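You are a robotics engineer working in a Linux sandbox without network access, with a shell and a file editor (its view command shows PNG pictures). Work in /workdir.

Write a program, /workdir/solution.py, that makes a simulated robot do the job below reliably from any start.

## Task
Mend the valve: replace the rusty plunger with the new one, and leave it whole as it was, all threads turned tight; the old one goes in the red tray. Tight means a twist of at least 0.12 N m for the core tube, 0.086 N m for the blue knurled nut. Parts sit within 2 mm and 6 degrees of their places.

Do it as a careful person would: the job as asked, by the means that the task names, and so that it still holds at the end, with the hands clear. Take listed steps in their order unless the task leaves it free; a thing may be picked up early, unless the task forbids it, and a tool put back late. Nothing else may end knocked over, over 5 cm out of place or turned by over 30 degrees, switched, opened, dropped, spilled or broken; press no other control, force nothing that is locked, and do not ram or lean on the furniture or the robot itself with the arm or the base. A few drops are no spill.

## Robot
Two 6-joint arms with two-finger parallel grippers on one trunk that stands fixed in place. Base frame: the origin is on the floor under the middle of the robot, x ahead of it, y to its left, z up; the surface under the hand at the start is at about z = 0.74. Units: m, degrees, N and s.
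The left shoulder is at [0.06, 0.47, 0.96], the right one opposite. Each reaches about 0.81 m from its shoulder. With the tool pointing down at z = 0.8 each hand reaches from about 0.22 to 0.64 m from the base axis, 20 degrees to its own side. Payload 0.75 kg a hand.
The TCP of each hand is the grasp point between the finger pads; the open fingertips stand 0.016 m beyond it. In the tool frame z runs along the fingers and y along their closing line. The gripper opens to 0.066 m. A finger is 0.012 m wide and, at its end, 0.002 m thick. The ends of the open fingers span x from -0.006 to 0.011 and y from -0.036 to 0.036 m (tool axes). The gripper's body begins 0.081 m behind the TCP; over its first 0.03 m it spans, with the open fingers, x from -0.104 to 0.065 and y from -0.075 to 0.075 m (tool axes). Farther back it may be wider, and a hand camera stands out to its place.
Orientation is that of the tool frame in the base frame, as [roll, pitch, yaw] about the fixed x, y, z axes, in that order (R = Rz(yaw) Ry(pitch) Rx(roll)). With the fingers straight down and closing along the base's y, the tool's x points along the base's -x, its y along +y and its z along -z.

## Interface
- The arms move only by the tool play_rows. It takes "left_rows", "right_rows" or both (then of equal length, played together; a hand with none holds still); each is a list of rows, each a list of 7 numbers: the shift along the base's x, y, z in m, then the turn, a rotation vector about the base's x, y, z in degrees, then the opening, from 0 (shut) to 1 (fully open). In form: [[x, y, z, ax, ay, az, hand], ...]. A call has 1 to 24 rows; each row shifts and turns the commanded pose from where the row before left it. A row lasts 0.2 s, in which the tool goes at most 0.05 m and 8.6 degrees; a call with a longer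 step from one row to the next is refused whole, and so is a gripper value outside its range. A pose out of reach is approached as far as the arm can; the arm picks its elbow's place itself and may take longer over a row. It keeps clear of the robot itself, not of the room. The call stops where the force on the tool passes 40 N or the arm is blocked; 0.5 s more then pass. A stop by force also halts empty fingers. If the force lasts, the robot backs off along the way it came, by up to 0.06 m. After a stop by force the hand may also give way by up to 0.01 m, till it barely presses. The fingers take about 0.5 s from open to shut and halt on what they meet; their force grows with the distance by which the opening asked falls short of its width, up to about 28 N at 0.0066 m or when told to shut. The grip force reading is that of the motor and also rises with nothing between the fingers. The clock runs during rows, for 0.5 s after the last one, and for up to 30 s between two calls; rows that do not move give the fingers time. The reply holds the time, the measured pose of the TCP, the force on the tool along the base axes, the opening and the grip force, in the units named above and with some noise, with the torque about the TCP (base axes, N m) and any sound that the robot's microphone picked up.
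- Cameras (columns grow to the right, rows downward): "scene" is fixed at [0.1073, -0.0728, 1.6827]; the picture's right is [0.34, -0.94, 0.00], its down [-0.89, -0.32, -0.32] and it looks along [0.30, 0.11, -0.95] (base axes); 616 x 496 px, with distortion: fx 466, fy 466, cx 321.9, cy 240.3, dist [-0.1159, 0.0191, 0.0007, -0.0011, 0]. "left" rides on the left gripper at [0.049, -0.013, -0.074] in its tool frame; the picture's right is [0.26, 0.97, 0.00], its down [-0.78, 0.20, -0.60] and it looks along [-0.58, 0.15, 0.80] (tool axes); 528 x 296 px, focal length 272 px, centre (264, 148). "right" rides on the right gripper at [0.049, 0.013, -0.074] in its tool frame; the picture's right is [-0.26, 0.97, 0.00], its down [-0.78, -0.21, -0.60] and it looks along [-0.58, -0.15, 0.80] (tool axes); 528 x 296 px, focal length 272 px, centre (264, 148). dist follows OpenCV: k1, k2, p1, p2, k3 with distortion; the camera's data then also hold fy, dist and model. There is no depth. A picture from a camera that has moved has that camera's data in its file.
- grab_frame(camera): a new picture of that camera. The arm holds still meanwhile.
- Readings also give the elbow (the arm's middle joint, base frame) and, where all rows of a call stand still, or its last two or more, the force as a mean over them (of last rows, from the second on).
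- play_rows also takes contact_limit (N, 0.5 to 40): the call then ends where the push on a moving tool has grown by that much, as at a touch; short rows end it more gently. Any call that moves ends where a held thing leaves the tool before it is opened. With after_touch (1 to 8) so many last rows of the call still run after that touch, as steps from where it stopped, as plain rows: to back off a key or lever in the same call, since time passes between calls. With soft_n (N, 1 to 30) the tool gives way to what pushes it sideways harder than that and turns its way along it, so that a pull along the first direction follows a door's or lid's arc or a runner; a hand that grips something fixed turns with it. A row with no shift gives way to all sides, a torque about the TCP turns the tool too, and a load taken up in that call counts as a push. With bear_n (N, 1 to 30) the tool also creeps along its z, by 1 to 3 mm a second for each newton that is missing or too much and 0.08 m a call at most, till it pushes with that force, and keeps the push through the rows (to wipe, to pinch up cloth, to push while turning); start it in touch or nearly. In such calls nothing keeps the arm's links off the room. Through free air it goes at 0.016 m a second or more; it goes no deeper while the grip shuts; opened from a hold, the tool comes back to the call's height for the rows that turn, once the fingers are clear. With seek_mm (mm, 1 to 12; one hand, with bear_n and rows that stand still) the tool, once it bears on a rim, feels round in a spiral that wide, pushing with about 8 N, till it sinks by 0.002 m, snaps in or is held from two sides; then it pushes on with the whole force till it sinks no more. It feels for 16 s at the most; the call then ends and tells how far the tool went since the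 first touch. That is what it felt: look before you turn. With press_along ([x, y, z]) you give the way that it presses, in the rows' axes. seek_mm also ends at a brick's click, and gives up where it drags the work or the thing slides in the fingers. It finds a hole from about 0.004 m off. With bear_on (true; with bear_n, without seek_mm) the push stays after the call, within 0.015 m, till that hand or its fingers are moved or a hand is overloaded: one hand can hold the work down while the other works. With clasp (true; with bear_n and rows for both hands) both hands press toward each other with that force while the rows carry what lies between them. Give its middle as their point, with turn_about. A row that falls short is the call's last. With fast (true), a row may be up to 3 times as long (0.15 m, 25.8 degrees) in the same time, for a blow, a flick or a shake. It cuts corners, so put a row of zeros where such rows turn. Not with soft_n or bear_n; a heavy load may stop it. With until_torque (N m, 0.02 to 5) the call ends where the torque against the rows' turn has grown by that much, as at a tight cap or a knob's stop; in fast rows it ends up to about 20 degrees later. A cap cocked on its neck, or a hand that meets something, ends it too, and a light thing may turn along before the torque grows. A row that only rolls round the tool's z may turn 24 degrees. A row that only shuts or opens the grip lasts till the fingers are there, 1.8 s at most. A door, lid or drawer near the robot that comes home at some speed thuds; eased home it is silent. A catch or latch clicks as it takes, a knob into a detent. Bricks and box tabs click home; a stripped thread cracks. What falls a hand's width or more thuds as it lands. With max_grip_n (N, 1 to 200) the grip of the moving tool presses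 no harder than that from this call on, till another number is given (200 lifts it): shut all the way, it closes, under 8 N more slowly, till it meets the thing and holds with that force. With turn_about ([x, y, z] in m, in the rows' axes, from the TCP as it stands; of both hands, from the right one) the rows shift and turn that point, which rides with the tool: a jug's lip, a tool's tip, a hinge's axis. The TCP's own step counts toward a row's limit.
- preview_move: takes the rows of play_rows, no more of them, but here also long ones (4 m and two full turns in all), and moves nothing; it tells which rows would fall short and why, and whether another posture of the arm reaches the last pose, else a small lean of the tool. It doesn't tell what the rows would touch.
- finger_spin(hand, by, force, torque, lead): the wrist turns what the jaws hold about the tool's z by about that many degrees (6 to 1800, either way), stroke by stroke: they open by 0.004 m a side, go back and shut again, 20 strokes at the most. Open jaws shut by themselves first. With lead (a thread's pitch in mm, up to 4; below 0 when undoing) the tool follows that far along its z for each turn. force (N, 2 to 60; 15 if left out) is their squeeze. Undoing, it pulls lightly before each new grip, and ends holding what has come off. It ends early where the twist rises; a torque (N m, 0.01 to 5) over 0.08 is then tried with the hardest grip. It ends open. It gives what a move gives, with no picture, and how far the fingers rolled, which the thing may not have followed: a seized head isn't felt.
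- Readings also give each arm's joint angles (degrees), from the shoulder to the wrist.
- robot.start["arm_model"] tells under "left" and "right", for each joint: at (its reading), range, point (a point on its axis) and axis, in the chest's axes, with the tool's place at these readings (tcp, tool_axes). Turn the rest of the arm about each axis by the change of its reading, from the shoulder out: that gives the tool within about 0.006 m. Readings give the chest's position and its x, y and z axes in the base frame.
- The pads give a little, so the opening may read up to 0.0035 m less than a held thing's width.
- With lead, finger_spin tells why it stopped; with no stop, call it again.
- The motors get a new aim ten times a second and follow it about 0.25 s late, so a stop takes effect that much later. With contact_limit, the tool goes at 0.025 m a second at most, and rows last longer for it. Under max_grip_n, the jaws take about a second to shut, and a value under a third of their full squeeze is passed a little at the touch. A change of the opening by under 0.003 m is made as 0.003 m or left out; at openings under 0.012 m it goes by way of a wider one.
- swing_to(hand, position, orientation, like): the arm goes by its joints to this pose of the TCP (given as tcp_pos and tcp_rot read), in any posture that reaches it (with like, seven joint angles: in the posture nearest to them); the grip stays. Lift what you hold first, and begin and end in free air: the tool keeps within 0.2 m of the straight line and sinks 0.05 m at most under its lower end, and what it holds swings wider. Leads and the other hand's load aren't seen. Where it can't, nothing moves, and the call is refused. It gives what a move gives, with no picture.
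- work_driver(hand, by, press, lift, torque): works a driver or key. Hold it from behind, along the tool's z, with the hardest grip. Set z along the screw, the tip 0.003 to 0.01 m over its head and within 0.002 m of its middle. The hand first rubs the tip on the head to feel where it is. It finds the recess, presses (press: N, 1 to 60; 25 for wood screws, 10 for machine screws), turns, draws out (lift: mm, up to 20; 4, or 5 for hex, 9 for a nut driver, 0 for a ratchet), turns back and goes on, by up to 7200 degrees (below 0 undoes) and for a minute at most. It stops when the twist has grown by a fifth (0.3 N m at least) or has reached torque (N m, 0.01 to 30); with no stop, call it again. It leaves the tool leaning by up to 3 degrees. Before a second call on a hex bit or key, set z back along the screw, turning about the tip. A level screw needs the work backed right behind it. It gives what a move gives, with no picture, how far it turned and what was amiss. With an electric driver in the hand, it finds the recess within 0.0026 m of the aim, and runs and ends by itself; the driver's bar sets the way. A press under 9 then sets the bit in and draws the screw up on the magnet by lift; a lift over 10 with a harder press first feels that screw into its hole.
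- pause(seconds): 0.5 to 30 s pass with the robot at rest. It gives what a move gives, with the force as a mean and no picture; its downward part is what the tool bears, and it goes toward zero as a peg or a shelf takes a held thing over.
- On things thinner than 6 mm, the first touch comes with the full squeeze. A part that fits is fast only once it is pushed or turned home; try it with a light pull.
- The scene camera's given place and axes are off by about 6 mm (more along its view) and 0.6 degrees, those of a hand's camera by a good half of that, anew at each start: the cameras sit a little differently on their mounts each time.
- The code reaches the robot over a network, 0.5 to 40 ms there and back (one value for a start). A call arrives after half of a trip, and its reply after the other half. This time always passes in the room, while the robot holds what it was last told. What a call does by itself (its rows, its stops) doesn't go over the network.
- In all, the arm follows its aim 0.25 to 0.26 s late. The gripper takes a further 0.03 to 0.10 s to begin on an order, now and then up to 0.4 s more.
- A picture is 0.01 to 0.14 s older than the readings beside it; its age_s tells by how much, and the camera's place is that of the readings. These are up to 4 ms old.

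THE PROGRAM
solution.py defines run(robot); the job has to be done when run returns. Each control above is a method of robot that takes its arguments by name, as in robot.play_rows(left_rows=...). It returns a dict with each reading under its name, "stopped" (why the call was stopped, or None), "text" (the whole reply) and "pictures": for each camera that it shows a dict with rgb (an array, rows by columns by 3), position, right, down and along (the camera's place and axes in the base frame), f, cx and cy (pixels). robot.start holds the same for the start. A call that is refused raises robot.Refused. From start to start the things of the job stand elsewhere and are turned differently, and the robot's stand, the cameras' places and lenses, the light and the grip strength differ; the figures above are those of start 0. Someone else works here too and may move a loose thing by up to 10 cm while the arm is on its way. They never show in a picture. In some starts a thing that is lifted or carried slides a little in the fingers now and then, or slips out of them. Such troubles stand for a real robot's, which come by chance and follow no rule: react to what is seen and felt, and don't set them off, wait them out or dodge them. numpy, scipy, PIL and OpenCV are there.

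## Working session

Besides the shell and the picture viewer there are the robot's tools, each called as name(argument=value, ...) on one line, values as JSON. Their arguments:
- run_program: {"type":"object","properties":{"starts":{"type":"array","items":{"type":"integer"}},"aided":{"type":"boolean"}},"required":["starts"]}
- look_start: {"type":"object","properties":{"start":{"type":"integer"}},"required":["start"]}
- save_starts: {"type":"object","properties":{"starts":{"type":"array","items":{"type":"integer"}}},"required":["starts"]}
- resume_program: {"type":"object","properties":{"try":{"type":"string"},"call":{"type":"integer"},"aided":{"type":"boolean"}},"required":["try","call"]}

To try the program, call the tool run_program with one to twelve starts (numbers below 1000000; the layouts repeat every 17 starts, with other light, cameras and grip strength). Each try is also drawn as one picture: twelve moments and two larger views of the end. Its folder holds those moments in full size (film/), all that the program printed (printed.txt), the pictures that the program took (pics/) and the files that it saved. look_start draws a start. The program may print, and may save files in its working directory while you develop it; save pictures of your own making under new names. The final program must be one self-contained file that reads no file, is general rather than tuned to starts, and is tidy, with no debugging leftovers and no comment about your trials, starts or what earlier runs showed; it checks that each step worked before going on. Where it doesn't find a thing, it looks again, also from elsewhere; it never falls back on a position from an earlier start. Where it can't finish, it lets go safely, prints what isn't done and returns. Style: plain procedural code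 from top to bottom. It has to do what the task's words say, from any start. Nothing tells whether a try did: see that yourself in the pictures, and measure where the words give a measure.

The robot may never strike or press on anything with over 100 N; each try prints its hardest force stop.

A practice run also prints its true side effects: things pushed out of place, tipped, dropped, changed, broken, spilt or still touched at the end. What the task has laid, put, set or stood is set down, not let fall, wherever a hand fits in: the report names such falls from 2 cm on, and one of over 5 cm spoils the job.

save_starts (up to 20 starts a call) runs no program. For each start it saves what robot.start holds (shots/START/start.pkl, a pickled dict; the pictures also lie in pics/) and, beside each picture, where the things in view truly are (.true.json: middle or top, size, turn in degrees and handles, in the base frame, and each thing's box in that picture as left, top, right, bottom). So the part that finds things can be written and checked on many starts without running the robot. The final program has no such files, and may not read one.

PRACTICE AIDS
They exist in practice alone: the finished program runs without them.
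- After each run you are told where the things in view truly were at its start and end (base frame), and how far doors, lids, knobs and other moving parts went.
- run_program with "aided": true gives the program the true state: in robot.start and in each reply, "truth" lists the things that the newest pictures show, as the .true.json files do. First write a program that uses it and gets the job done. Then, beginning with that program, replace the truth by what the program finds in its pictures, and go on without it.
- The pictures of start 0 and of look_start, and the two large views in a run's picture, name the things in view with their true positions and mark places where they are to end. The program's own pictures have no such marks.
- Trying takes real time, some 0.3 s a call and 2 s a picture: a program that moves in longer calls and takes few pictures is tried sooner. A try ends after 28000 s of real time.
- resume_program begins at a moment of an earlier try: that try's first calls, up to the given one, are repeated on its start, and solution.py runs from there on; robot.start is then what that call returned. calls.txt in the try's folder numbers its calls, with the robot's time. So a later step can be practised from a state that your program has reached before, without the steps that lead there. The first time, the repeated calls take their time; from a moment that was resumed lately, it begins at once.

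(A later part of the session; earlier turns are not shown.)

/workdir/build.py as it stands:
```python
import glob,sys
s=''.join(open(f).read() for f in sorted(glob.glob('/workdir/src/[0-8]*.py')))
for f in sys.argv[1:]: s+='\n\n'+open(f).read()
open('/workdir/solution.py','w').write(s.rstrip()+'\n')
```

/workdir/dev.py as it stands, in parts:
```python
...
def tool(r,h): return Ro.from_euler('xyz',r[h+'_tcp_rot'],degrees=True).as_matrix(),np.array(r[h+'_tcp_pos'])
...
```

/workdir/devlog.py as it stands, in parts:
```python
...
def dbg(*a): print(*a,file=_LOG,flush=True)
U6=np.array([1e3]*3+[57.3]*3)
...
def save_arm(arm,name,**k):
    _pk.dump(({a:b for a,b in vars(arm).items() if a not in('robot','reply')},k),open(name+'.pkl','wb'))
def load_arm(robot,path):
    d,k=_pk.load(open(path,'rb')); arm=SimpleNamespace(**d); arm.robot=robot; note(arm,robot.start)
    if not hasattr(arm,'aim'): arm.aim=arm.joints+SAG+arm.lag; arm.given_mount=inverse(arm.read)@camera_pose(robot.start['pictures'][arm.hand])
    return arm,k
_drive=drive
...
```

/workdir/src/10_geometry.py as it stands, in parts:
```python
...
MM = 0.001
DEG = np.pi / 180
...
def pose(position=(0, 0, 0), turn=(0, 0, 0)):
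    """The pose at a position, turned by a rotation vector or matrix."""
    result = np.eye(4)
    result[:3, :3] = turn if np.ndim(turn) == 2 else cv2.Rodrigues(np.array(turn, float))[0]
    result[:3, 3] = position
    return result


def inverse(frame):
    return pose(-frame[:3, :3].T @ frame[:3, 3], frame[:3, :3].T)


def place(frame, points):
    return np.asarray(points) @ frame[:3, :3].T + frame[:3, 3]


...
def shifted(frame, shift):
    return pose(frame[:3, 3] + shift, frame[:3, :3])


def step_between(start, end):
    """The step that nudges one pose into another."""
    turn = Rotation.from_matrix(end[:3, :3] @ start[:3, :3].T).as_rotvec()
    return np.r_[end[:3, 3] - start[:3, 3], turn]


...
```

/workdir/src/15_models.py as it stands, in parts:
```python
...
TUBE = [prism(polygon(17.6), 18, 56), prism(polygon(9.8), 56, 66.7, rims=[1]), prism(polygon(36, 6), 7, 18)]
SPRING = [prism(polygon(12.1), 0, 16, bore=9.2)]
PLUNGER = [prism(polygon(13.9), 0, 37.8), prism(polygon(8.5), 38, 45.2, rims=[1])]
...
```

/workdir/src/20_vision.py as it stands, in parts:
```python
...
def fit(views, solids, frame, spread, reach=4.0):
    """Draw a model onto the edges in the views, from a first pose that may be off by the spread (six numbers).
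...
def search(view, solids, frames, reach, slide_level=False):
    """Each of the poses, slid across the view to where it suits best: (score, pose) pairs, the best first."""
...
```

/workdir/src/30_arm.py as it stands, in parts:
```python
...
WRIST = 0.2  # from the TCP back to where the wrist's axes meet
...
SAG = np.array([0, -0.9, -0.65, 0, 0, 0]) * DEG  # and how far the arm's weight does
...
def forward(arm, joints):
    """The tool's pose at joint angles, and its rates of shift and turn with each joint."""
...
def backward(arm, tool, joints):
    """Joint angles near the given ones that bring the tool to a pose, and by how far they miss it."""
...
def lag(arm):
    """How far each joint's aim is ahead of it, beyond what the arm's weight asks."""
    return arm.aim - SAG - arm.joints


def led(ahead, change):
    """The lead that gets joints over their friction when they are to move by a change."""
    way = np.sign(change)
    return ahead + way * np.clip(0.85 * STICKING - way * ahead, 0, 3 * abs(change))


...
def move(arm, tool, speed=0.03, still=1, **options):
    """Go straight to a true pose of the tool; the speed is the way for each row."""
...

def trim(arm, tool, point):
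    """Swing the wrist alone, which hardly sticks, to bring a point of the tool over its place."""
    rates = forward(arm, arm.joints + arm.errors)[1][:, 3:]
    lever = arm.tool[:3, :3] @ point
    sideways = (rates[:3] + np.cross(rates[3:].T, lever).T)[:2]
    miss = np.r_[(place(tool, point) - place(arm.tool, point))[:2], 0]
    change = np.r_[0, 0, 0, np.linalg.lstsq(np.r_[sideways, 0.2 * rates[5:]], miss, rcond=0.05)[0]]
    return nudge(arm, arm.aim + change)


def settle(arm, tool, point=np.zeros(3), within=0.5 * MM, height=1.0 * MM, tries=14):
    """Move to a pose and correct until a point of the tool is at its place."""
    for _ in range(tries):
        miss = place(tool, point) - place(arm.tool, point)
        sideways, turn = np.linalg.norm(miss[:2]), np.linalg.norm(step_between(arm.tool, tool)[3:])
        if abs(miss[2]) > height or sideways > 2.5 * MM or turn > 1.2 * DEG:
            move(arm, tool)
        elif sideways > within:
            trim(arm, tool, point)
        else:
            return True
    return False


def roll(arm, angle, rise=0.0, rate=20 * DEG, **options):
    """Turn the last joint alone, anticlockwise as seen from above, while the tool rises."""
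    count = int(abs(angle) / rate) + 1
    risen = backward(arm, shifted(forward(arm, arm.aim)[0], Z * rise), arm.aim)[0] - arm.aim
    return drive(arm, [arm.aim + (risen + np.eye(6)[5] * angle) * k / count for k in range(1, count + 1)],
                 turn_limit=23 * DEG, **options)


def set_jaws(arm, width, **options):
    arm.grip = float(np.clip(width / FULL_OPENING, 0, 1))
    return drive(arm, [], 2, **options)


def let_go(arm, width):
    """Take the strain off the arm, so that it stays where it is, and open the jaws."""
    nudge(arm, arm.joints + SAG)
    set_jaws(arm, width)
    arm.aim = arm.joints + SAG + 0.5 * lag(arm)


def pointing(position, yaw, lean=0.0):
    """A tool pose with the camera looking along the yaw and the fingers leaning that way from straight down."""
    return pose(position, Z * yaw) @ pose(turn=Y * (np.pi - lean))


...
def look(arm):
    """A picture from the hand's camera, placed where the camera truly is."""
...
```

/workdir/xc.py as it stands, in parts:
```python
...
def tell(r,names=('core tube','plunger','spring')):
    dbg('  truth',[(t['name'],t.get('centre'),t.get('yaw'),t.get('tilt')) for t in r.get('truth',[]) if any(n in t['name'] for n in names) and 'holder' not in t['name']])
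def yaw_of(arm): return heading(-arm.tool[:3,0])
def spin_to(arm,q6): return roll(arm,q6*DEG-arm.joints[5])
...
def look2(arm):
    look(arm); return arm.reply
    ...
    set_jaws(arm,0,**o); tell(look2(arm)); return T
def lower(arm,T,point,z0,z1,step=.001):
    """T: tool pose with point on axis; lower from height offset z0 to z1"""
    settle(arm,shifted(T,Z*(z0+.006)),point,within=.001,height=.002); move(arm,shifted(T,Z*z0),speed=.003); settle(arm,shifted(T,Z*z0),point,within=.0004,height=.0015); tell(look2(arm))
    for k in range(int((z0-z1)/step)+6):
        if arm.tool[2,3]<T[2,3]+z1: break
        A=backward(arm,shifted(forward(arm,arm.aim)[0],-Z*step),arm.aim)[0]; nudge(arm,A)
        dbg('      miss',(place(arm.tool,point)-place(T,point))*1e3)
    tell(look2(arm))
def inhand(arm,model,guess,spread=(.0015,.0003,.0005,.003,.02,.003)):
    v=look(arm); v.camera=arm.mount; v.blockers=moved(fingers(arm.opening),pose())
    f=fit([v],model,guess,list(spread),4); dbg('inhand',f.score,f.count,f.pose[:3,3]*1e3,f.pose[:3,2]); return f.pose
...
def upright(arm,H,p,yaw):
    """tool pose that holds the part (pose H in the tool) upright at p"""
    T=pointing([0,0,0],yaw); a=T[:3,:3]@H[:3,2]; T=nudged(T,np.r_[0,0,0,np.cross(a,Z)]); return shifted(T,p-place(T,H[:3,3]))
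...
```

resume_program(try="019_start1", call=402, aided=true)

```text
start 1: the program ran to its end; ended at 748 s after 244 calls; force stops 0; side effects: new plunger is still touched; picture: runs/020_start1/film.png
truly, at the start (base frame, m): new plunger middle [0.475, 0.166, 0.763], turned -125.0 degrees; black coil middle [0.375, 0.151, 0.834], turned -90.0 degrees; core tube middle [0.375, 0.155, 0.83], turned -90.0 degrees; blue knurled nut middle [0.375, 0.155, 0.86], turned -90.0 degrees; reject tray top [0.449, 0.016, 0.744], turned -129.0 degrees; plunger holder middle [0.345, -0.035, 0.75], turned -90.0 degrees; red tray middle [0.449, 0.016, 0.752], turned -129.0 degrees; red lead middle [0.283, -0.311, 0.745]; blue lead middle [0.313, -0.323, 0.746]
truly, at the end (base frame, m): new plunger middle [0.375, 0.154, 0.81], turned -124.0 degrees; plunger spring middle [0.279, 0.191, 0.748], turned 27.0 degrees; black coil middle [0.382, 0.318, 0.76], turned -90.0 degrees; core tube middle [0.461, 0.292, 0.774], turned -31.0 degrees; blue knurled nut middle [0.293, 0.268, 0.747], turned -150.0 degrees; rusty plunger middle [0.442, 0.032, 0.751], turned 52.0 degrees; reject tray top [0.446, 0.02, 0.744], turned -129.0 degrees; red tray middle [0.446, 0.02, 0.752], turned -129.0 degrees; plunger holder middle [0.345, -0.035, 0.75], turned -90.0 degrees; valve leaflet middle [0.673, 0.138, 0.873], turned -94.0 degrees; blue lead middle [0.313, -0.323, 0.746]; red lead middle [0.283, -0.311, 0.745]; blue plug middle [0.336, -0.373, 0.747], turned -90.0 degrees; red plug middle [0.336, -0.419, 0.747], turned -90.0 degrees
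```

```bash
cd /workdir; grep -v drive runs/020_start1/dev.txt | cut -c1-330; grep -c drive runs/020_start1/dev.txt; tail -1 runs/020_start1/calls.txt
```

```text
inhand 0.6537616421802153 83 [ 2.17 -0.14 41.51] [ 0.01  0.   -1.  ]
valve 0.6602558200236572 391 [ 0.02 -0.31  0.4   0.02 -0.13 -0.07]
TRIAL [0, 0] [ 0.02 -0.24  1.62]
sink (1.4,-0.3,2.9|-0) (1.5,-0.4,2.9|1) (3.7,-2.5,2.6|0) (2.2,-1.9,1.9|-0) (4.3,-2.7,1.3|0) (3.0,-1.6,0.2|0) (3.8,-2.3,-0.7|0) (3.7,-2.7,-1.1|6) (3.6,-2.6,-1.1|3) (3.6,-2.5,-1.1|4) (3.7,-2.5,-1.1|5) (4.1,-2.9,-1.1|6) (5.1,-4.1,-1.3|8) (5.5,-4.5,-1.3|7) (5.6,-4.6,-1.3|9)
TRIAL [([0.38, 0.151, 0.817], 0)]
inhand 0.6232576443888329 84 [ 2.43 -0.14 41.55] [-0.  0. -1.]
TRIAL [0.001, 0] [-0.34  0.09  1.68]
sink (-0.3,-1.0,1.6|1) (-0.2,-0.9,0.7|0) (-0.3,-0.7,-0.7|0) (0.2,-1.2,-1.1|0) (0.8,-1.3,-1.6|0) (0.1,-0.5,-3.2|5) (-0.1,-0.4,-3.3|5) (-0.1,-0.4,-3.5|7) (-0.1,-0.5,-5.9|3) (-0.1,-0.2,-6.4|3) (0.1,-0.4,-7.6|2) (-0.0,-0.3,-8.6|2)
TRIAL [([0.376, 0.154, 0.809], 1)]
inhand 0.640487128695442 82 [ 2.87 -0.03 41.5 ] [-0.01  0.   -1.  ]
TRIAL [-0.001, 0] [ 0.02 -0.22  1.83]
sink (0.8,-0.9,1.6|-2) (0.5,-0.5,1.6|-0) (2.6,-1.3,1.5|-0) (1.9,-2.5,1.4|-1) (3.5,-2.1,1.0|0) (2.6,-2.0,0.7|-0) (3.5,-1.9,0.1|1) (2.6,-2.0,-1.1|1) (3.6,-2.2,-1.1|0) (3.2,-2.8,-1.3|2) (3.2,-2.7,-1.4|4) (3.5,-2.8,-1.4|6) (3.5,-3.1,-1.5|7) (3.6,-3.4,-1.5|10)
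TRIAL [([0.377, 0.153, 0.817], 1)]
inhand 0.6235253920578625 79 [ 2.61 -0.06 41.53] [-0.01  0.   -1.  ]
TRIAL [0, 0.001] [-0.15  0.03  1.79]
sink (0.2,-1.7,1.7|-2) (1.3,-1.5,2.0|-2) (1.3,-2.4,2.1|-1) (1.8,-2.9,2.1|-1) (1.7,-3.0,2.2|0) (1.9,-3.2,2.2|0) (2.6,-4.3,2.0|1) (3.2,-5.1,2.1|1) (3.5,-5.1,1.4|1) (3.1,-5.4,0.4|0) (3.6,-5.5,-0.5|0) (2.8,-5.3,-1.3|1) (3.8,-5.6,-1.1|2) (4.0,-5.7,-1.1|4) (4.4,-6.1,-1.2|6) (4.4,-6.2,-1.2|8) (5.0,-6.5,-1.5|11)
TRIAL [([0.38, 0.15, 0.817], 0)]
inhand 0.5919615527393671 81 [ 3.03 -0.   41.55] [-0.02  0.   -1.  ]
TRIAL [0, -0.001] [0.32 0.21 1.09]
sink (-0.8,-1.6,1.0|-1) (-0.9,-0.7,0.9|0) (0.0,-1.7,-0.1|1) (0.9,-2.4,-0.2|0) (1.4,-2.7,-1.7|-0) (0.8,-2.3,-2.0|1) (1.1,-1.9,-2.5|4) (1.2,-1.4,-3.0|3) (1.5,-1.4,-2.9|6) (1.6,-0.9,-3.4|6) (1.0,-0.3,-7.1|2) (1.2,-0.5,-8.3|1)
TRIAL [([0.375, 0.154, 0.81], 1)]
inhand 0.6283866794469353 82 [ 3.51  0.02 41.56] [-0.04 -0.   -1.  ]
TRIAL [0.002, 0] [ 0.23 -0.3   2.88]
sink (0.1,1.2,2.6|1) (0.4,-0.2,1.7|1) (0.2,-0.2,0.8|0) (1.2,-0.3,0.8|1) (-0.0,-0.1,-1.3|0) (1.4,-0.6,-1.6|3) (1.3,-0.5,-1.6|3) (1.6,-0.8,-1.6|5) (1.5,-1.0,-1.6|6) (1.5,-1.6,-1.6|8) (1.6,-2.1,-1.6|9) (2.0,-2.3,-1.7|11)
TRIAL [([0.378, 0.152, 0.817], 0)]
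inhand 0.6792610190518545 81 [ 3.98  0.1  41.57] [-0.05 -0.   -1.  ]
TRIAL [-0.002, 0] [-0.3   0.15  2.05]
sink (-0.6,0.8,1.8|-2) (-0.3,-0.1,2.0|-1) (-0.4,0.2,1.6|-1) (-1.1,0.2,1.5|-1) (0.3,-0.4,1.7|-1) (0.9,-0.9,1.6|-0) (0.5,-1.7,1.7|0) (0.9,-1.3,1.4|-1) (0.8,-1.1,1.3|-0) (1.2,-1.1,0.7|0) (1.2,-2.0,0.4|1) (1.2,-2.6,-0.7|1) (1.1,-2.1,-1.3|0) (0.7,-2.2,-2.8|0) (0.9,-2.3,-3.4|2) (1.3,-2.4,-3.7|1) (1.4,-2.0,-5.3|1) (1.4,-2.0,-6.4|2) (1.
TRIAL [([0.375, 0.155, 0.811], 1)]
inhand 0.6914309852589763 82 [ 4.07  0.08 41.54] [-0.05 -0.   -1.  ]
TRIAL [0, 0.002] [0.26 0.6  2.57]
sink (0.9,-0.5,2.6|1) (1.1,-0.2,2.5|-0) (0.9,0.1,0.9|1) (1.6,-0.4,0.6|1) (2.2,-0.8,-0.3|2) (1.7,-0.9,-1.0|1) (2.9,-2.1,-1.4|2) (2.9,-1.7,-1.7|4) (3.3,-2.2,-1.8|7) (3.5,-2.6,-1.8|8) (3.9,-3.1,-1.7|9) (4.0,-3.6,-1.7|8) (4.5,-4.2,-1.7|11)
TRIAL [([0.381, 0.153, 0.817], 0)]
inhand 0.6545641616065191 81 [ 3.95  0.12 41.6 ] [-0.05 -0.   -1.  ]
TRIAL [0, -0.002] [ 0.29 -0.19  2.92]
sink (0.3,0.4,3.0|-0) (0.7,-0.7,3.0|-0) (1.5,-0.9,3.1|0) (2.0,-0.7,2.2|0) (1.9,-0.7,2.1|1) (1.6,-0.9,2.0|1) (0.9,-1.0,0.5|1) (2.1,-1.9,0.4|1) (1.8,-1.9,-1.0|1) (2.5,-2.2,-1.4|1) (2.4,-2.3,-1.7|3) (3.2,-3.4,-1.5|5) (3.3,-3.8,-1.5|7) (3.6,-4.1,-1.9|5) (3.5,-4.2,-1.9|7) (3.7,-4.6,-1.8|9) (4.1,-5.2,-1.8|10)
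TRIAL [([0.377, 0.149, 0.817], 1)]
inhand 0.6145335165418294 82 [ 4.12  0.13 41.61] [-0.06 -0.   -1.  ]
TRIAL [0, 0] [-0.01 -0.05  1.12]
sink (1.2,-0.9,1.0|0) (0.2,-0.1,-0.9|0) (1.0,-1.1,-0.8|0) (1.0,-1.1,-1.0|1) (0.9,-0.8,-1.7|0) (1.2,-1.3,-3.2|3) (1.2,-1.1,-3.4|5) (1.1,-1.0,-3.5|3) (1.0,-0.8,-3.6|6) (1.1,-0.9,-5.5|3) (0.7,-0.8,-7.7|2) (0.9,-1.0,-8.6|0)
TRIAL [([0.375, 0.154, 0.81], 2)]
89
646 747.8 s play_rows
```

```bash
cd /workdir; python3 - <<'E'
s=open('src/30_arm.py').read()
a=s.index('def trim(arm'); b=s.index('def settle(')
s=s[:a]+'''def wrist_swing(arm, tool, point):
    """The change of the wrist's joints alone, which hardly stick, that brings a point of the tool over its place."""
    rates = forward(arm, arm.joints + arm.errors)[1][:, 3:]
    lever = arm.tool[:3, :3] @ point
    sideways = (rates[:3] + np.cross(rates[3:].T, lever).T)[:2]
    miss = np.r_[(place(tool, point) - place(arm.tool, point))[:2], 0]
    return np.r_[0, 0, 0, np.linalg.lstsq(np.r_[sideways, 0.2 * rates[5:]], miss, rcond=0.05)[0]]


'''+s[b:]
s=s.replace("            trim(arm, tool, point)\n","            nudge(arm, arm.aim + wrist_swing(arm, tool, point))\n")
s=s.replace('''def roll(arm''','''def push(arm):
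    """The upward force on the tool, friction included."""
    return arm.reply[arm.hand + "_contact_force"][2]


def lower(arm, tool, point=np.zeros(3), careful=0.0, guided=0.0, press=4.0):
    """Lower the tool to a pose, a point of it kept over its place, until it is there or something bears it.

    From `careful` above the pose it goes in fine steps; from `guided` above it, a bore steers it.
    Gives how far above the pose it has stopped.
    """
    free, borne = [], 0
    for _ in range(70):
        gap = (place(arm.tool, point) - place(tool, point))[2]
        if gap < 0.5 * MM or borne >= 2:
            break
        joints, swing = arm.joints + arm.errors, wrist_swing(arm, tool, point) * (gap > guided)
        off_line = np.linalg.norm(swing[3:5]) * WRIST > 0.9 * MM and gap < careful + 3 * MM and not borne
        drop = min(gap, np.clip((gap - careful) / 2, 1.2 * MM, 6 * MM))
        change = backward(arm, shifted(arm.tool, -Z * drop * (0.3 if off_line else 1)), joints)[0] - joints
        ahead = np.r_[led(lag(arm), change)[:3], np.clip(lag(arm)[3:], -0.8 * DEG, 0.8 * DEG) - lag(arm)[3:]]
        nudge(arm, np.r_[(arm.joints + SAG)[:3], arm.aim[3:]] + np.r_[ahead[:3], 0, 0, 0] + change + 0.8 * swing)
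        if gap > careful or len(free) < 2:
            free.append(push(arm))
        borne = borne + 1 if push(arm) > np.median(free[-5:]) + press else 0
    return gap


def roll(arm''')
open('src/30_arm.py','w').write(s)
E
cat >> xc.py <<'E'
def fetch(arm,model,guess,zt,width,x,yaw=-45*DEG,**o):
    """pick a part standing at guess (pose); TCP zt above its bottom"""
    T=pointing(guess[:3,3]+Z*zt,yaw)@pose([-x,0,0]); move(arm,shifted(arm.tool,Z*max(0,.91-arm.tool[2,3])))
    move(arm,shifted(T,Z*(.91-T[2,3]))); set_jaws(arm,width); move(arm,shifted(T,Z*.035),still=3)
    v=look(arm); g=search(v,model,[guess],12,True)[0][1]; f=fit([v],model,g,[.002,.002,.0002,.002,.002,.1],3); dbg('found',f.score,step_between(guess,f.pose)*U6)
    T=pointing(f.pose[:3,3]+Z*zt,yaw)@pose([-x,0,0]); lower(arm,T); settle(arm,T,within=.0007,height=.0015)
    set_jaws(arm,0,**o); tell(look2(arm))
    H=inverse(arm.tool)@f.pose; H[1,3]=0; H=inhand(arm,model,H)
    move(arm,shifted(arm.tool,Z*.02),speed=.005); move(arm,shifted(arm.tool,Z*(.80+zt+.07-arm.tool[2,3]))); return inhand(arm,model,H)
def put(arm,H,p,first,yaw=-45*DEG,guided=0,press=4):
    T=upright(arm,H,p,yaw); pt=H[:3,3]
    move(arm,shifted(T,Z*(arm.tool[2,3]-T[2,3]))); move(arm,shifted(T,Z*(first+.012)),speed=.01)
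    g=lower(arm,T,pt,first+.002,guided,press); dbg('GAP',g*1e3); tell(look2(arm)); return g
E
cat > x4.py <<'E'
_n=nudge
def nudge(arm,aim):
    r=_drive(arm,[aim + np.eye(6)[5] * 6 * DEG * np.sign(-aim[5] or 1), aim]); m=(place(arm.tool,PT[0])-PT[1])*1e3
    print(f"({m[0]:.1f},{m[1]:.1f},{m[2]:.1f}|{push(arm):.0f})",end=' ',file=_LOG); return r
PT=[np.zeros(3),np.zeros(3)]
def run(robot):
    arm,k=load_arm(robot,'/workdir/runs/020_start1/a.pkl'); V=k['V']; P=V[:3,3]; H=k['H']
    PT[:]=H[:3,3],P
    lower(arm,upright(arm,H,P+Z*.039,-45*DEG),H[:3,3],.01,.01); let_go(arm,.03); tell(look2(arm))
    move(arm,shifted(arm.tool,Z*.03),speed=.005); tell(look2(arm))
    v=look(arm); f=fit([v],PLUNGER,shifted(V,Z*.042),[.0003,.0003,.0003,.02,.02,.01],3); dbg('plunger',f.score,step_between(V,f.pose)*U6); top=place(f.pose,Z*.038)
    H=fetch(arm,SPRING,pose([.279,.191,.74]),.021,.03,.0036,max_grip_n=8); PT[:]=H[:3,3],top
    put(arm,H,top-Z*.002,.010,guided=.007,press=3); let_go(arm,.03); tell(look2(arm)); move(arm,shifted(arm.tool,Z*.03),speed=.005); tell(look2(arm))
    v=look(arm); f=fit([v],SPRING,pose(top),[.001,.001,.0003,.02,.02,.01],3); dbg('spring',f.score,step_between(V,f.pose)*U6)
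    set_jaws(arm,.04,max_grip_n=200)
    H=fetch(arm,TUBE,pose([.461,.292,.74],Z*-31*DEG),.054,.04,0); PT[:]=H[:3,3],P
    put(arm,H,P+Z*.056,.040,guided=.022)
    save_arm(arm,'a',V=V,H=H)
E
python3 build.py devlog.py xc.py x4.py
```

```text
(no output)
```

resume_program(try="020_start1", call=646, aided=true)

```text
start 1: the program crashed; ended at 764 s after 19 calls; force stops 0; side effects: none; picture: runs/021_start1/film.png
truly, at the start (base frame, m): new plunger middle [0.475, 0.166, 0.763], turned -125.0 degrees; black coil middle [0.375, 0.151, 0.834], turned -90.0 degrees; core tube middle [0.375, 0.155, 0.83], turned -90.0 degrees; blue knurled nut middle [0.375, 0.155, 0.86], turned -90.0 degrees; reject tray top [0.449, 0.016, 0.744], turned -129.0 degrees; plunger holder middle [0.345, -0.035, 0.75], turned -90.0 degrees; red tray middle [0.449, 0.016, 0.752], turned -129.0 degrees; red lead middle [0.283, -0.311, 0.745]; blue lead middle [0.313, -0.323, 0.746]
truly, at the end (base frame, m): new plunger middle [0.375, 0.155, 0.805], turned -123.0 degrees; plunger spring middle [0.279, 0.191, 0.748], turned 27.0 degrees; black coil middle [0.382, 0.318, 0.76], turned -90.0 degrees; core tube middle [0.461, 0.292, 0.774], turned -31.0 degrees; blue knurled nut middle [0.293, 0.268, 0.747], turned -150.0 degrees; rusty plunger middle [0.442, 0.032, 0.751], turned 52.0 degrees; reject tray top [0.446, 0.02, 0.744], turned -129.0 degrees; plunger holder middle [0.345, -0.035, 0.75], turned -90.0 degrees; red tray middle [0.446, 0.02, 0.752], turned -129.0 degrees; blue lead middle [0.313, -0.323, 0.746]; red lead middle [0.283, -0.311, 0.745]; blue plug middle [0.336, -0.373, 0.747], turned -90.0 degrees; red plug middle [0.336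, -0.419, 0.747], turned -90.0 degrees; valve leaflet middle [0.673, 0.138, 0.873], turned -94.0 degrees
Traceback (most recent call last):
  File "solution.py", line 727, in run
    H=fetch(arm,SPRING,pose([.279,.191,.74]),.021,.03,.0036,max_grip_n=8); PT[:]=H[:3,3],top
  File "solution.py", line 706, in fetch
    T=pointing(f.pose[:3,3]+Z*zt,yaw)@pose([-x,0,0]); lower(arm,T); settle(arm,T,within=.0007,height=.0015)
                                                      ~~~~~^^^^^^^
TypeError: lower() missing 3 required positional arguments: 'point', 'z0', and 'z1'
```

```bash
cd /workdir; sed "s/   drive.*//; s/('rusty plunger[^)]*)//" runs/021_start1/dev.txt | grep . | cut -c1-900; tail -1 runs/021_start1/calls.txt
```

```text
(-0.4,0.5,54.3|-1) 
(-0.3,0.3,47.5|0) (-0.5,-0.2,47.5|-2) (-0.3,0.2,47.7|-3)   truth [('new plunger', [0.375, 0.155, 0.811], -124.0, 1), ('plunger spring', [0.279, 0.191, 0.748], 27.0, 0), ('core tube', [0.461, 0.292, 0.774], -31.0, 0), ]
  truth [('new plunger', [0.375, 0.155, 0.811], -124.0, 1), ('plunger spring', [0.279, 0.191, 0.748], 27.0, 0), ('core tube', [0.461, 0.292, 0.774], -31.0, 0), ]
(-0.2,0.3,47.9|-2) 
  truth [('new plunger', [0.375, 0.155, 0.805], -123.0, 0), ('plunger spring', [0.279, 0.191, 0.748], 27.0, 0), ('core tube', [0.461, 0.292, 0.774], -31.0, 0), ]
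  truth [('new plunger', [0.375, 0.155, 0.805], -123.0, 0), ('plunger spring', [0.279, 0.191, 0.748], 27.0, 0), ('core tube', [0.461, 0.292, 0.774], -31.0, 0), ]
plunger 0.6460284127101913 [ 0.01 -0.04 41.95  0.09 -0.45 -0.01]
found 0.6428536052644215 [-0.36  1.04  0.01 -0.    0.   -0.69]
665 764.2 s grab_frame
```

```bash
cd /workdir; python3 - <<'E'
s=open('xc.py').read()
a=s.index('def lower(arm,T'); b=s.index('def inhand')
open('xc.py','w').write(s[:a]+s[b:])
E
python3 build.py devlog.py xc.py x4.py
```

```text
(no output)
```

resume_program(try="020_start1", call=646, aided=true)

```text
start 1: the program ran to its end; ended at 844 s after 94 calls; force stops 0; side effects: core tube is still touched; picture: runs/022_start1/film.png
truly, at the start (base frame, m): new plunger middle [0.475, 0.166, 0.763], turned -125.0 degrees; black coil middle [0.375, 0.151, 0.834], turned -90.0 degrees; core tube middle [0.375, 0.155, 0.83], turned -90.0 degrees; blue knurled nut middle [0.375, 0.155, 0.86], turned -90.0 degrees; reject tray top [0.449, 0.016, 0.744], turned -129.0 degrees; plunger holder middle [0.345, -0.035, 0.75], turned -90.0 degrees; red tray middle [0.449, 0.016, 0.752], turned -129.0 degrees; red lead middle [0.283, -0.311, 0.745]; blue lead middle [0.313, -0.323, 0.746]
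truly, at the end (base frame, m): core tube middle [0.375, 0.155, 0.834], turned -31.0 degrees; blue knurled nut middle [0.293, 0.268, 0.747], turned -150.0 degrees; rusty plunger middle [0.442, 0.032, 0.751], turned 52.0 degrees; reject tray top [0.446, 0.02, 0.744], turned -129.0 degrees; red tray middle [0.446, 0.02, 0.752], turned -129.0 degrees; plunger holder middle [0.345, -0.035, 0.75], turned -90.0 degrees; valve leaflet middle [0.673, 0.138, 0.873], turned -94.0 degrees; blue lead middle [0.313, -0.323, 0.746]; red lead middle [0.283, -0.311, 0.745]; blue plug middle [0.336, -0.373, 0.747], turned -90.0 degrees; red plug middle [0.336, -0.419, 0.747], turned -90.0 degrees
```

```bash
cd /workdir; sed "s/   drive.*//; s/('rusty plunger[^)]*)//" runs/022_start1/dev.txt | grep . | cut -c1-900; tail -1 runs/022_start1/calls.txt
```

```text
(0.6,-1.4,44.2|2) (0.4,-1.1,42.4|2) (0.6,-0.9,41.4|5) (0.7,-1.0,41.4|6) (0.9,-1.0,41.3|10) (0.9,-1.0,41.4|0) 
  truth [('new plunger', [0.375, 0.155, 0.805], -125.0, 0), ('plunger spring', [0.279, 0.191, 0.748], 27.0, 0), ('core tube', [0.461, 0.292, 0.774], -31.0, 0), ]
  truth [('new plunger', [0.375, 0.155, 0.805], -125.0, 0), ('plunger spring', [0.279, 0.191, 0.748], 27.0, 0), ('core tube', [0.461, 0.292, 0.774], -31.0, 0), ]
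plunger 0.6187604693153861 [-0.14 -0.16 41.94  0.23  0.09 -0.02]
found 0.6103042991169908 [-0.33  0.89  0.   -0.    0.    0.01]
(-96.2,37.7,10.7|1) (-96.8,37.3,4.5|2) (-98.1,40.6,-2.1|2) (-98.2,38.7,-8.6|2) (-96.9,37.6,-15.2|2) (-97.9,38.7,-19.2|1) (-95.9,38.3,-20.7|0) (-98.3,38.9,-20.9|1) (-97.7,37.8,-21.3|2) (-95.2,36.0,-21.0|1) (-95.8,35.9,-20.6|1) (-96.6,37.7,-20.6|0) 
  truth [('new plunger', [0.375, 0.155, 0.805], -125.0, 0), ('plunger spring', [0.279, 0.191, 0.749], 26.0, 0), ('core tube', [0.461, 0.292, 0.774], -31.0, 0), ]
inhand 0.5841291114162913 62 [ 3.24  0.02 21.22] [-0. -0. -1.]
inhand 0.6729727678448241 63 [ 3.24  0.04 21.07] [-0.01 -0.   -1.  ]
(-0.7,0.1,14.4|1) (0.2,2.0,10.3|2) (-0.0,0.8,9.2|1) (-1.1,1.0,6.6|1) (-1.0,0.2,5.3|2) (-1.1,0.0,3.9|1) (-0.9,0.3,1.1|2) (-1.6,1.1,-0.2|2) (-1.6,1.5,-0.3|5) (-1.1,0.9,-0.6|8) GAP 1.4019830857598947
  truth [('new plunger', [0.374, 0.155, 0.805], -126.0, 2), ('plunger spring', [0.374, 0.156, 0.829], 27.0, 2), ('core tube', [0.461, 0.292, 0.774], -31.0, 0), ]
(-0.7,1.0,-0.4|-1) 
  truth [('new plunger', [0.375, 0.155, 0.805], -125.0, 0), ('plunger spring', [0.375, 0.155, 0.828], 27.0, 0), ('core tube', [0.461, 0.292, 0.774], -31.0, 0), ]
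  truth [('new plunger', [0.375, 0.155, 0.805], -125.0, 0), ('plunger spring', [0.375, 0.155, 0.828], 27.0, 0), ('core tube', [0.461, 0.292, 0.774], -31.0, 0), ]
spring 0.6870019572189693 [-0.58 -0.1  79.92 -0.55  0.28 90.11]
found 0.566766041109644 [-0.22 -1.86 -0.11  0.01 -0.03 -0.16]
(82.6,138.4,-18.5|2) (83.0,137.6,-25.5|1) (82.1,138.2,-33.5|2) (81.5,138.9,-40.3|2) (83.0,138.9,-47.3|2) (83.3,138.7,-47.5|1) (83.4,138.6,-47.6|2) 
  truth [('plunger spring', [0.375, 0.155, 0.828], 27.0, 0), ('core tube', [0.461, 0.292, 0.774], -31.0, 0), ]
inhand 0.48893263616300303 212 [-0.3  -0.36 53.86] [-0.01  0.01 -1.  ]
inhand 0.5982452813562109 217 [-0.17 -0.37 53.54] [-0.01  0.01 -1.  ]
(0.9,-0.5,104.7|0) (-0.6,0.9,97.7|-0) (-0.4,1.0,93.8|0) (-0.3,0.7,91.2|0) (-1.6,2.0,87.8|-0) (0.2,0.2,86.6|-1) (-0.2,-0.1,84.3|0) (-0.1,0.1,81.1|-1) (-0.8,0.9,78.5|-1) (-0.6,0.9,76.4|-0) (0.0,0.8,74.3|-0) (-0.5,0.1,71.8|-1) (-0.5,0.5,70.1|1) (-0.7,0.5,68.1|-0) (-0.7,0.6,65.8|1) (-1.0,0.6,63.7|0) (-1.4,0.9,60.4|-2) (-1.2,0.8,60.4|4) (-1.2,0.7,60.3|7) GAP 4.326884982335244
  truth [('new plunger', [0.375, 0.155, 0.805], -125.0, 0), ('plunger spring', [0.375, 0.155, 0.828], 29.0, 0), ('core tube', [0.375, 0.155, 0.834], -31.0, 0), ]
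740 844.2 s grab_frame
```

```bash
cd /workdir; cat > x4.py <<'E'
def tube(arm):
    t=[t for t in arm.reply['truth'] if t['name']=='core tube']; return (t[0]['centre'][2],t[0]['yaw'],t[0]['tilt']) if t else None
def run(robot):
    arm,k=load_arm(robot,'/workdir/runs/022_start1/a.pkl'); V=k['V']; P=V[:3,3]; z=arm.tool[2,3]
    for s in range(5):
        while arm.joints[5]>-160*DEG:
            a=max(-165*DEG-arm.joints[5],-83*DEG)
            r=roll(arm,a,.0015*a/(2*np.pi),rate=12*DEG,until_torque=0.1); dbg('  q6',arm.joints[5]/DEG,tube(arm))
            if r['stopped']: break
        if r['stopped']: break
        z=arm.tool[2,3]; let_go(arm,.035); spin_to(arm,165); settle(arm,pointing([*P[:2],z],yaw_of(arm)),within=.0008,height=.0015); set_jaws(arm,0)
    for i in range(8):
        r=roll(arm,-3*DEG,still=4); dbg('  q6',arm.joints[5]/DEG,tube(arm),r['left_torque'])
    save_arm(arm,'a',V=V)
E
python3 build.py devlog.py xc.py x4.py
```

```text
(no output)
```

resume_program(try="022_start1", call=740, aided=true)

```text
start 1: the program ran to its end; ended at 934 s after 48 calls; force stops 0; side effects: core tube is still touched; picture: runs/023_start1/film.png
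truly, at the start (base frame, m): new plunger middle [0.475, 0.166, 0.763], turned -125.0 degrees; black coil middle [0.375, 0.151, 0.834], turned -90.0 degrees; core tube middle [0.375, 0.155, 0.83], turned -90.0 degrees; blue knurled nut middle [0.375, 0.155, 0.86], turned -90.0 degrees; reject tray top [0.449, 0.016, 0.744], turned -129.0 degrees; plunger holder middle [0.345, -0.035, 0.75], turned -90.0 degrees; red tray middle [0.449, 0.016, 0.752], turned -129.0 degrees; red lead middle [0.283, -0.311, 0.745]; blue lead middle [0.313, -0.323, 0.746]
truly, at the end (base frame, m): core tube middle [0.375, 0.155, 0.83], turned -32.0 degrees; blue knurled nut middle [0.293, 0.268, 0.747], turned -150.0 degrees; rusty plunger middle [0.442, 0.032, 0.751], turned 52.0 degrees; reject tray top [0.446, 0.02, 0.744], turned -129.0 degrees; red tray middle [0.446, 0.02, 0.752], turned -129.0 degrees; plunger holder middle [0.345, -0.035, 0.75], turned -90.0 degrees; valve leaflet middle [0.673, 0.138, 0.873], turned -94.0 degrees; blue lead middle [0.313, -0.323, 0.746]; red lead middle [0.283, -0.311, 0.745]; blue plug middle [0.336, -0.373, 0.747], turned -90.0 degrees; red plug middle [0.336, -0.419, 0.747], turned -90.0 degrees
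```

```bash
cd /workdir; cat runs/023_start1/dev.txt | sed "s/{'turn_limit[^}]*}//" | awk '/q6/{print p, $0} {p=$0}' | sed 's/   drive//; s/  */ /g' | cut -c1-260; tail -1 runs/023_start1/calls.txt
```

```text
 847.5 [375.49 154.59 853.64] lag [ 0.05 0.71 0.83 -0.18 -0.06 -0.15] F [-3.5, 2.0, 3.8] Tz 0.04 op 0.0174 30.2 q6 -81.68467227792982 (0.834, -113.0, 0)
 849.6 [375.59 153.88 853.42] lag [ 0.01 0.37 1.43 -0.24 -0.7 -0.51] F [-1.6, 1.1, 2.6] Tz 0.12 op 0.0174 30.1 q6 -164.31909625758053 (0.833, 164.0, 0)
 862.5 [375.09 154.74 853.91] lag [-0.06 -0.39 0.2 -0.05 0.34 -0.21] F [4.5, -5.3, -1.7] Tz 0.05 op 0.0174 30.3 q6 80.86013075170663 (0.833, 83.0, 0)
 864.6 [375.08 154.34 853.82] lag [-0.06 -0.35 0.18 -0.12 0.38 -0.28] F [3.6, -4.5, -2.5] Tz 0.11 op 0.0174 30.3 q6 -2.070607401254476 (0.833, 0.0, 0)
 866.7 [374.48 154.05 853.72] lag [-0.05 -0.32 0.19 -0.3 0.31 -0.38] F [2.7, -2.8, -1.9] Tz 0.08 op 0.0174 29.8 q6 -84.97050571895261 (0.832, -83.0, 0)
 868.8 [374.49 154.55 853.41] lag [-0.05 -0.33 0.21 -0.18 0.23 -0.27] F [2.4, -4.2, -0.4] Tz 0.09 op 0.0174 30.1 q6 -165.10883474079267 (0.832, -164.0, 0)
 882.9 [374.69 154.14 853.81] lag [ 0.25 0.54 0.43 -0.33 -0.3 0.13] F [-1.9, 1.2, 2.0] Tz 0.02 op 0.0174 29.9 q6 81.94705972631829 (0.832, 114.0, 0)
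 885.0 [374.69 154.64 853.5 ] lag [ 0.25 0.45 0.59 -0.19 -0.67 -0.45] F [-0.9, 1.6, 0.7] Tz 0.14 op 0.0174 29.9 q6 -0.47796678211603166 (0.831, 32.0, 0)
 887.2 [374.98 154.83 853.3 ] lag [ 0.18 0.46 0.62 0.15 -0.69 -0.57] F [-1.8, 0.9, -0.7] Tz 0.12 op 0.0174 30.3 q6 -83.34961606556834 (0.831, -52.0, 0)
 889.3 [375.07 154.32 852.9 ] lag [ 0.08 0.44 0.63 0.31 -0.54 -0.29] F [0.1, -1.4, 1.3] Tz 0.08 op 0.0174 29.3 q6 -165.2810460692738 (0.831, -134.0, 0)
 904.3 [375.83 154.95 852.81] lag [ 0.27 -0.2 0.45 -0.64 0.3 0.36] F [1.9, -1.5, -1.6] Tz 0.06 op 0.0174 29.7 q6 79.6266389158473 (0.83, 144.0, 0)
 906.4 [375.51 153.94 852.81] lag [ 0.07 -0.23 0.58 -0.42 0.18 -0.66] F [2.0, -3.3, -3.2] Tz 0.08 op 0.0174 30.1 q6 -2.3511149523110904 (0.83, 61.0, 0)
 908.7 [374.48 153.73 852.69] lag [-0.27 -0.32 0.78 0.22 -0.28 -1.4 ] F [2.8, -5.0, 0.7] Tz 0.26 op 0.0174 29.7 q6 -84.60895112107438 (0.83, -22.0, 0)
 910.8 [375.28 154.12 852.7 ] lag [-0.23 -0.27 0.78 0.41 -0.15 -1.24] F [3.0, -4.0, 0.6] Tz 0.19 op 0.0174 30.2 q6 -165.16069599684892 (0.83, -32.0, 0)
 921.4 [374.89 154.94 854. ] lag [0. 0. 0. 0. 0. 0.] F [0.8, -1.5, 0.1] Tz -0.27 op 0.0174 29.6 stopped in row 3 (left hand): the torque grew by the amount asked; the commanded pose is now the measured one q6 153.21008827482126 (0.83, -32.0, 0)
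 922.9 [374.89 154.84 854.01] lag [ 0. 0.04 -0.06 -0.02 0.11 -1.59] F [0.9, -1.8, 0.6] Tz 0.13 op 0.0174 29.8 q6 151.79717710900917 (0.83, -32.0, 0) [0.08, 0.01, 0.13]
 924.4 [375. 154.84 854. ] lag [ 0.02 -0.01 0.02 -0.06 0.02 -1.35] F [0.8, -2.0, 1.0] Tz 0.21 op 0.0174 30.2 q6 148.558103160505 (0.83, -32.0, 0) [0.06, 0.04, 0.21]
 925.9 [375. 154.74 854.01] lag [ 0.01 0.02 -0.04 -0.06 0.11 -1.35] F [-1.2, 0.5, 0.0] Tz 0.2 op 0.0174 30.0 q6 145.56410907183192 (0.83, -32.0, 0) [0.01, 0.01, 0.2]
 927.5 [374.89 154.74 854.01] lag [-0.02 0.03 -0.05 -0.01 0.11 -1.51] F [-0.2, -1.1, 1.4] Tz 0.18 op 0.0174 30.3 q6 142.72143126292733 (0.83, -32.0, 0) [0.12, 0.06, 0.18]
 929.0 [375. 154.65 854.01] lag [ 0.02 0.01 -0.01 -0.12 0.1 -1.62] F [0.2, -1.9, 0.1] Tz 0.2 op 0.0174 30.1 q6 139.82812328870946 (0.83, -32.0, 0) [0.07, 0.01, 0.2]
 930.5 [374.89 154.94 854. ] lag [-0.01 0.01 -0.01 0.02 0.01 -1.72] F [-0.5, -1.1, 1.2] Tz 0.27 op 0.0174 29.9 q6 136.92909207868377 (0.83, -32.0, 0) [-0.06, 0.01, 0.27]
 932.0 [374.99 155.04 854. ] lag [ 0.01 0.04 -0.07 -0. 0.1 -1.58] F [1.5, -1.7, 1.1] Tz 0.2 op 0.0174 30.2 q6 133.79491460215323 (0.83, -32.0, 0) [0.11, 0.06, 0.2]
 933.5 [374.99 155.04 854. ] lag [-0.01 0.04 -0.07 0.06 0.09 -1.54] F [1.5, -1.7, 0.3] Tz 0.2 op 0.0174 29.8 q6 130.74797829568595 (0.83, -32.0, 0) [0.07, 0.03, 0.2]
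788 933.5 s play_rows
```

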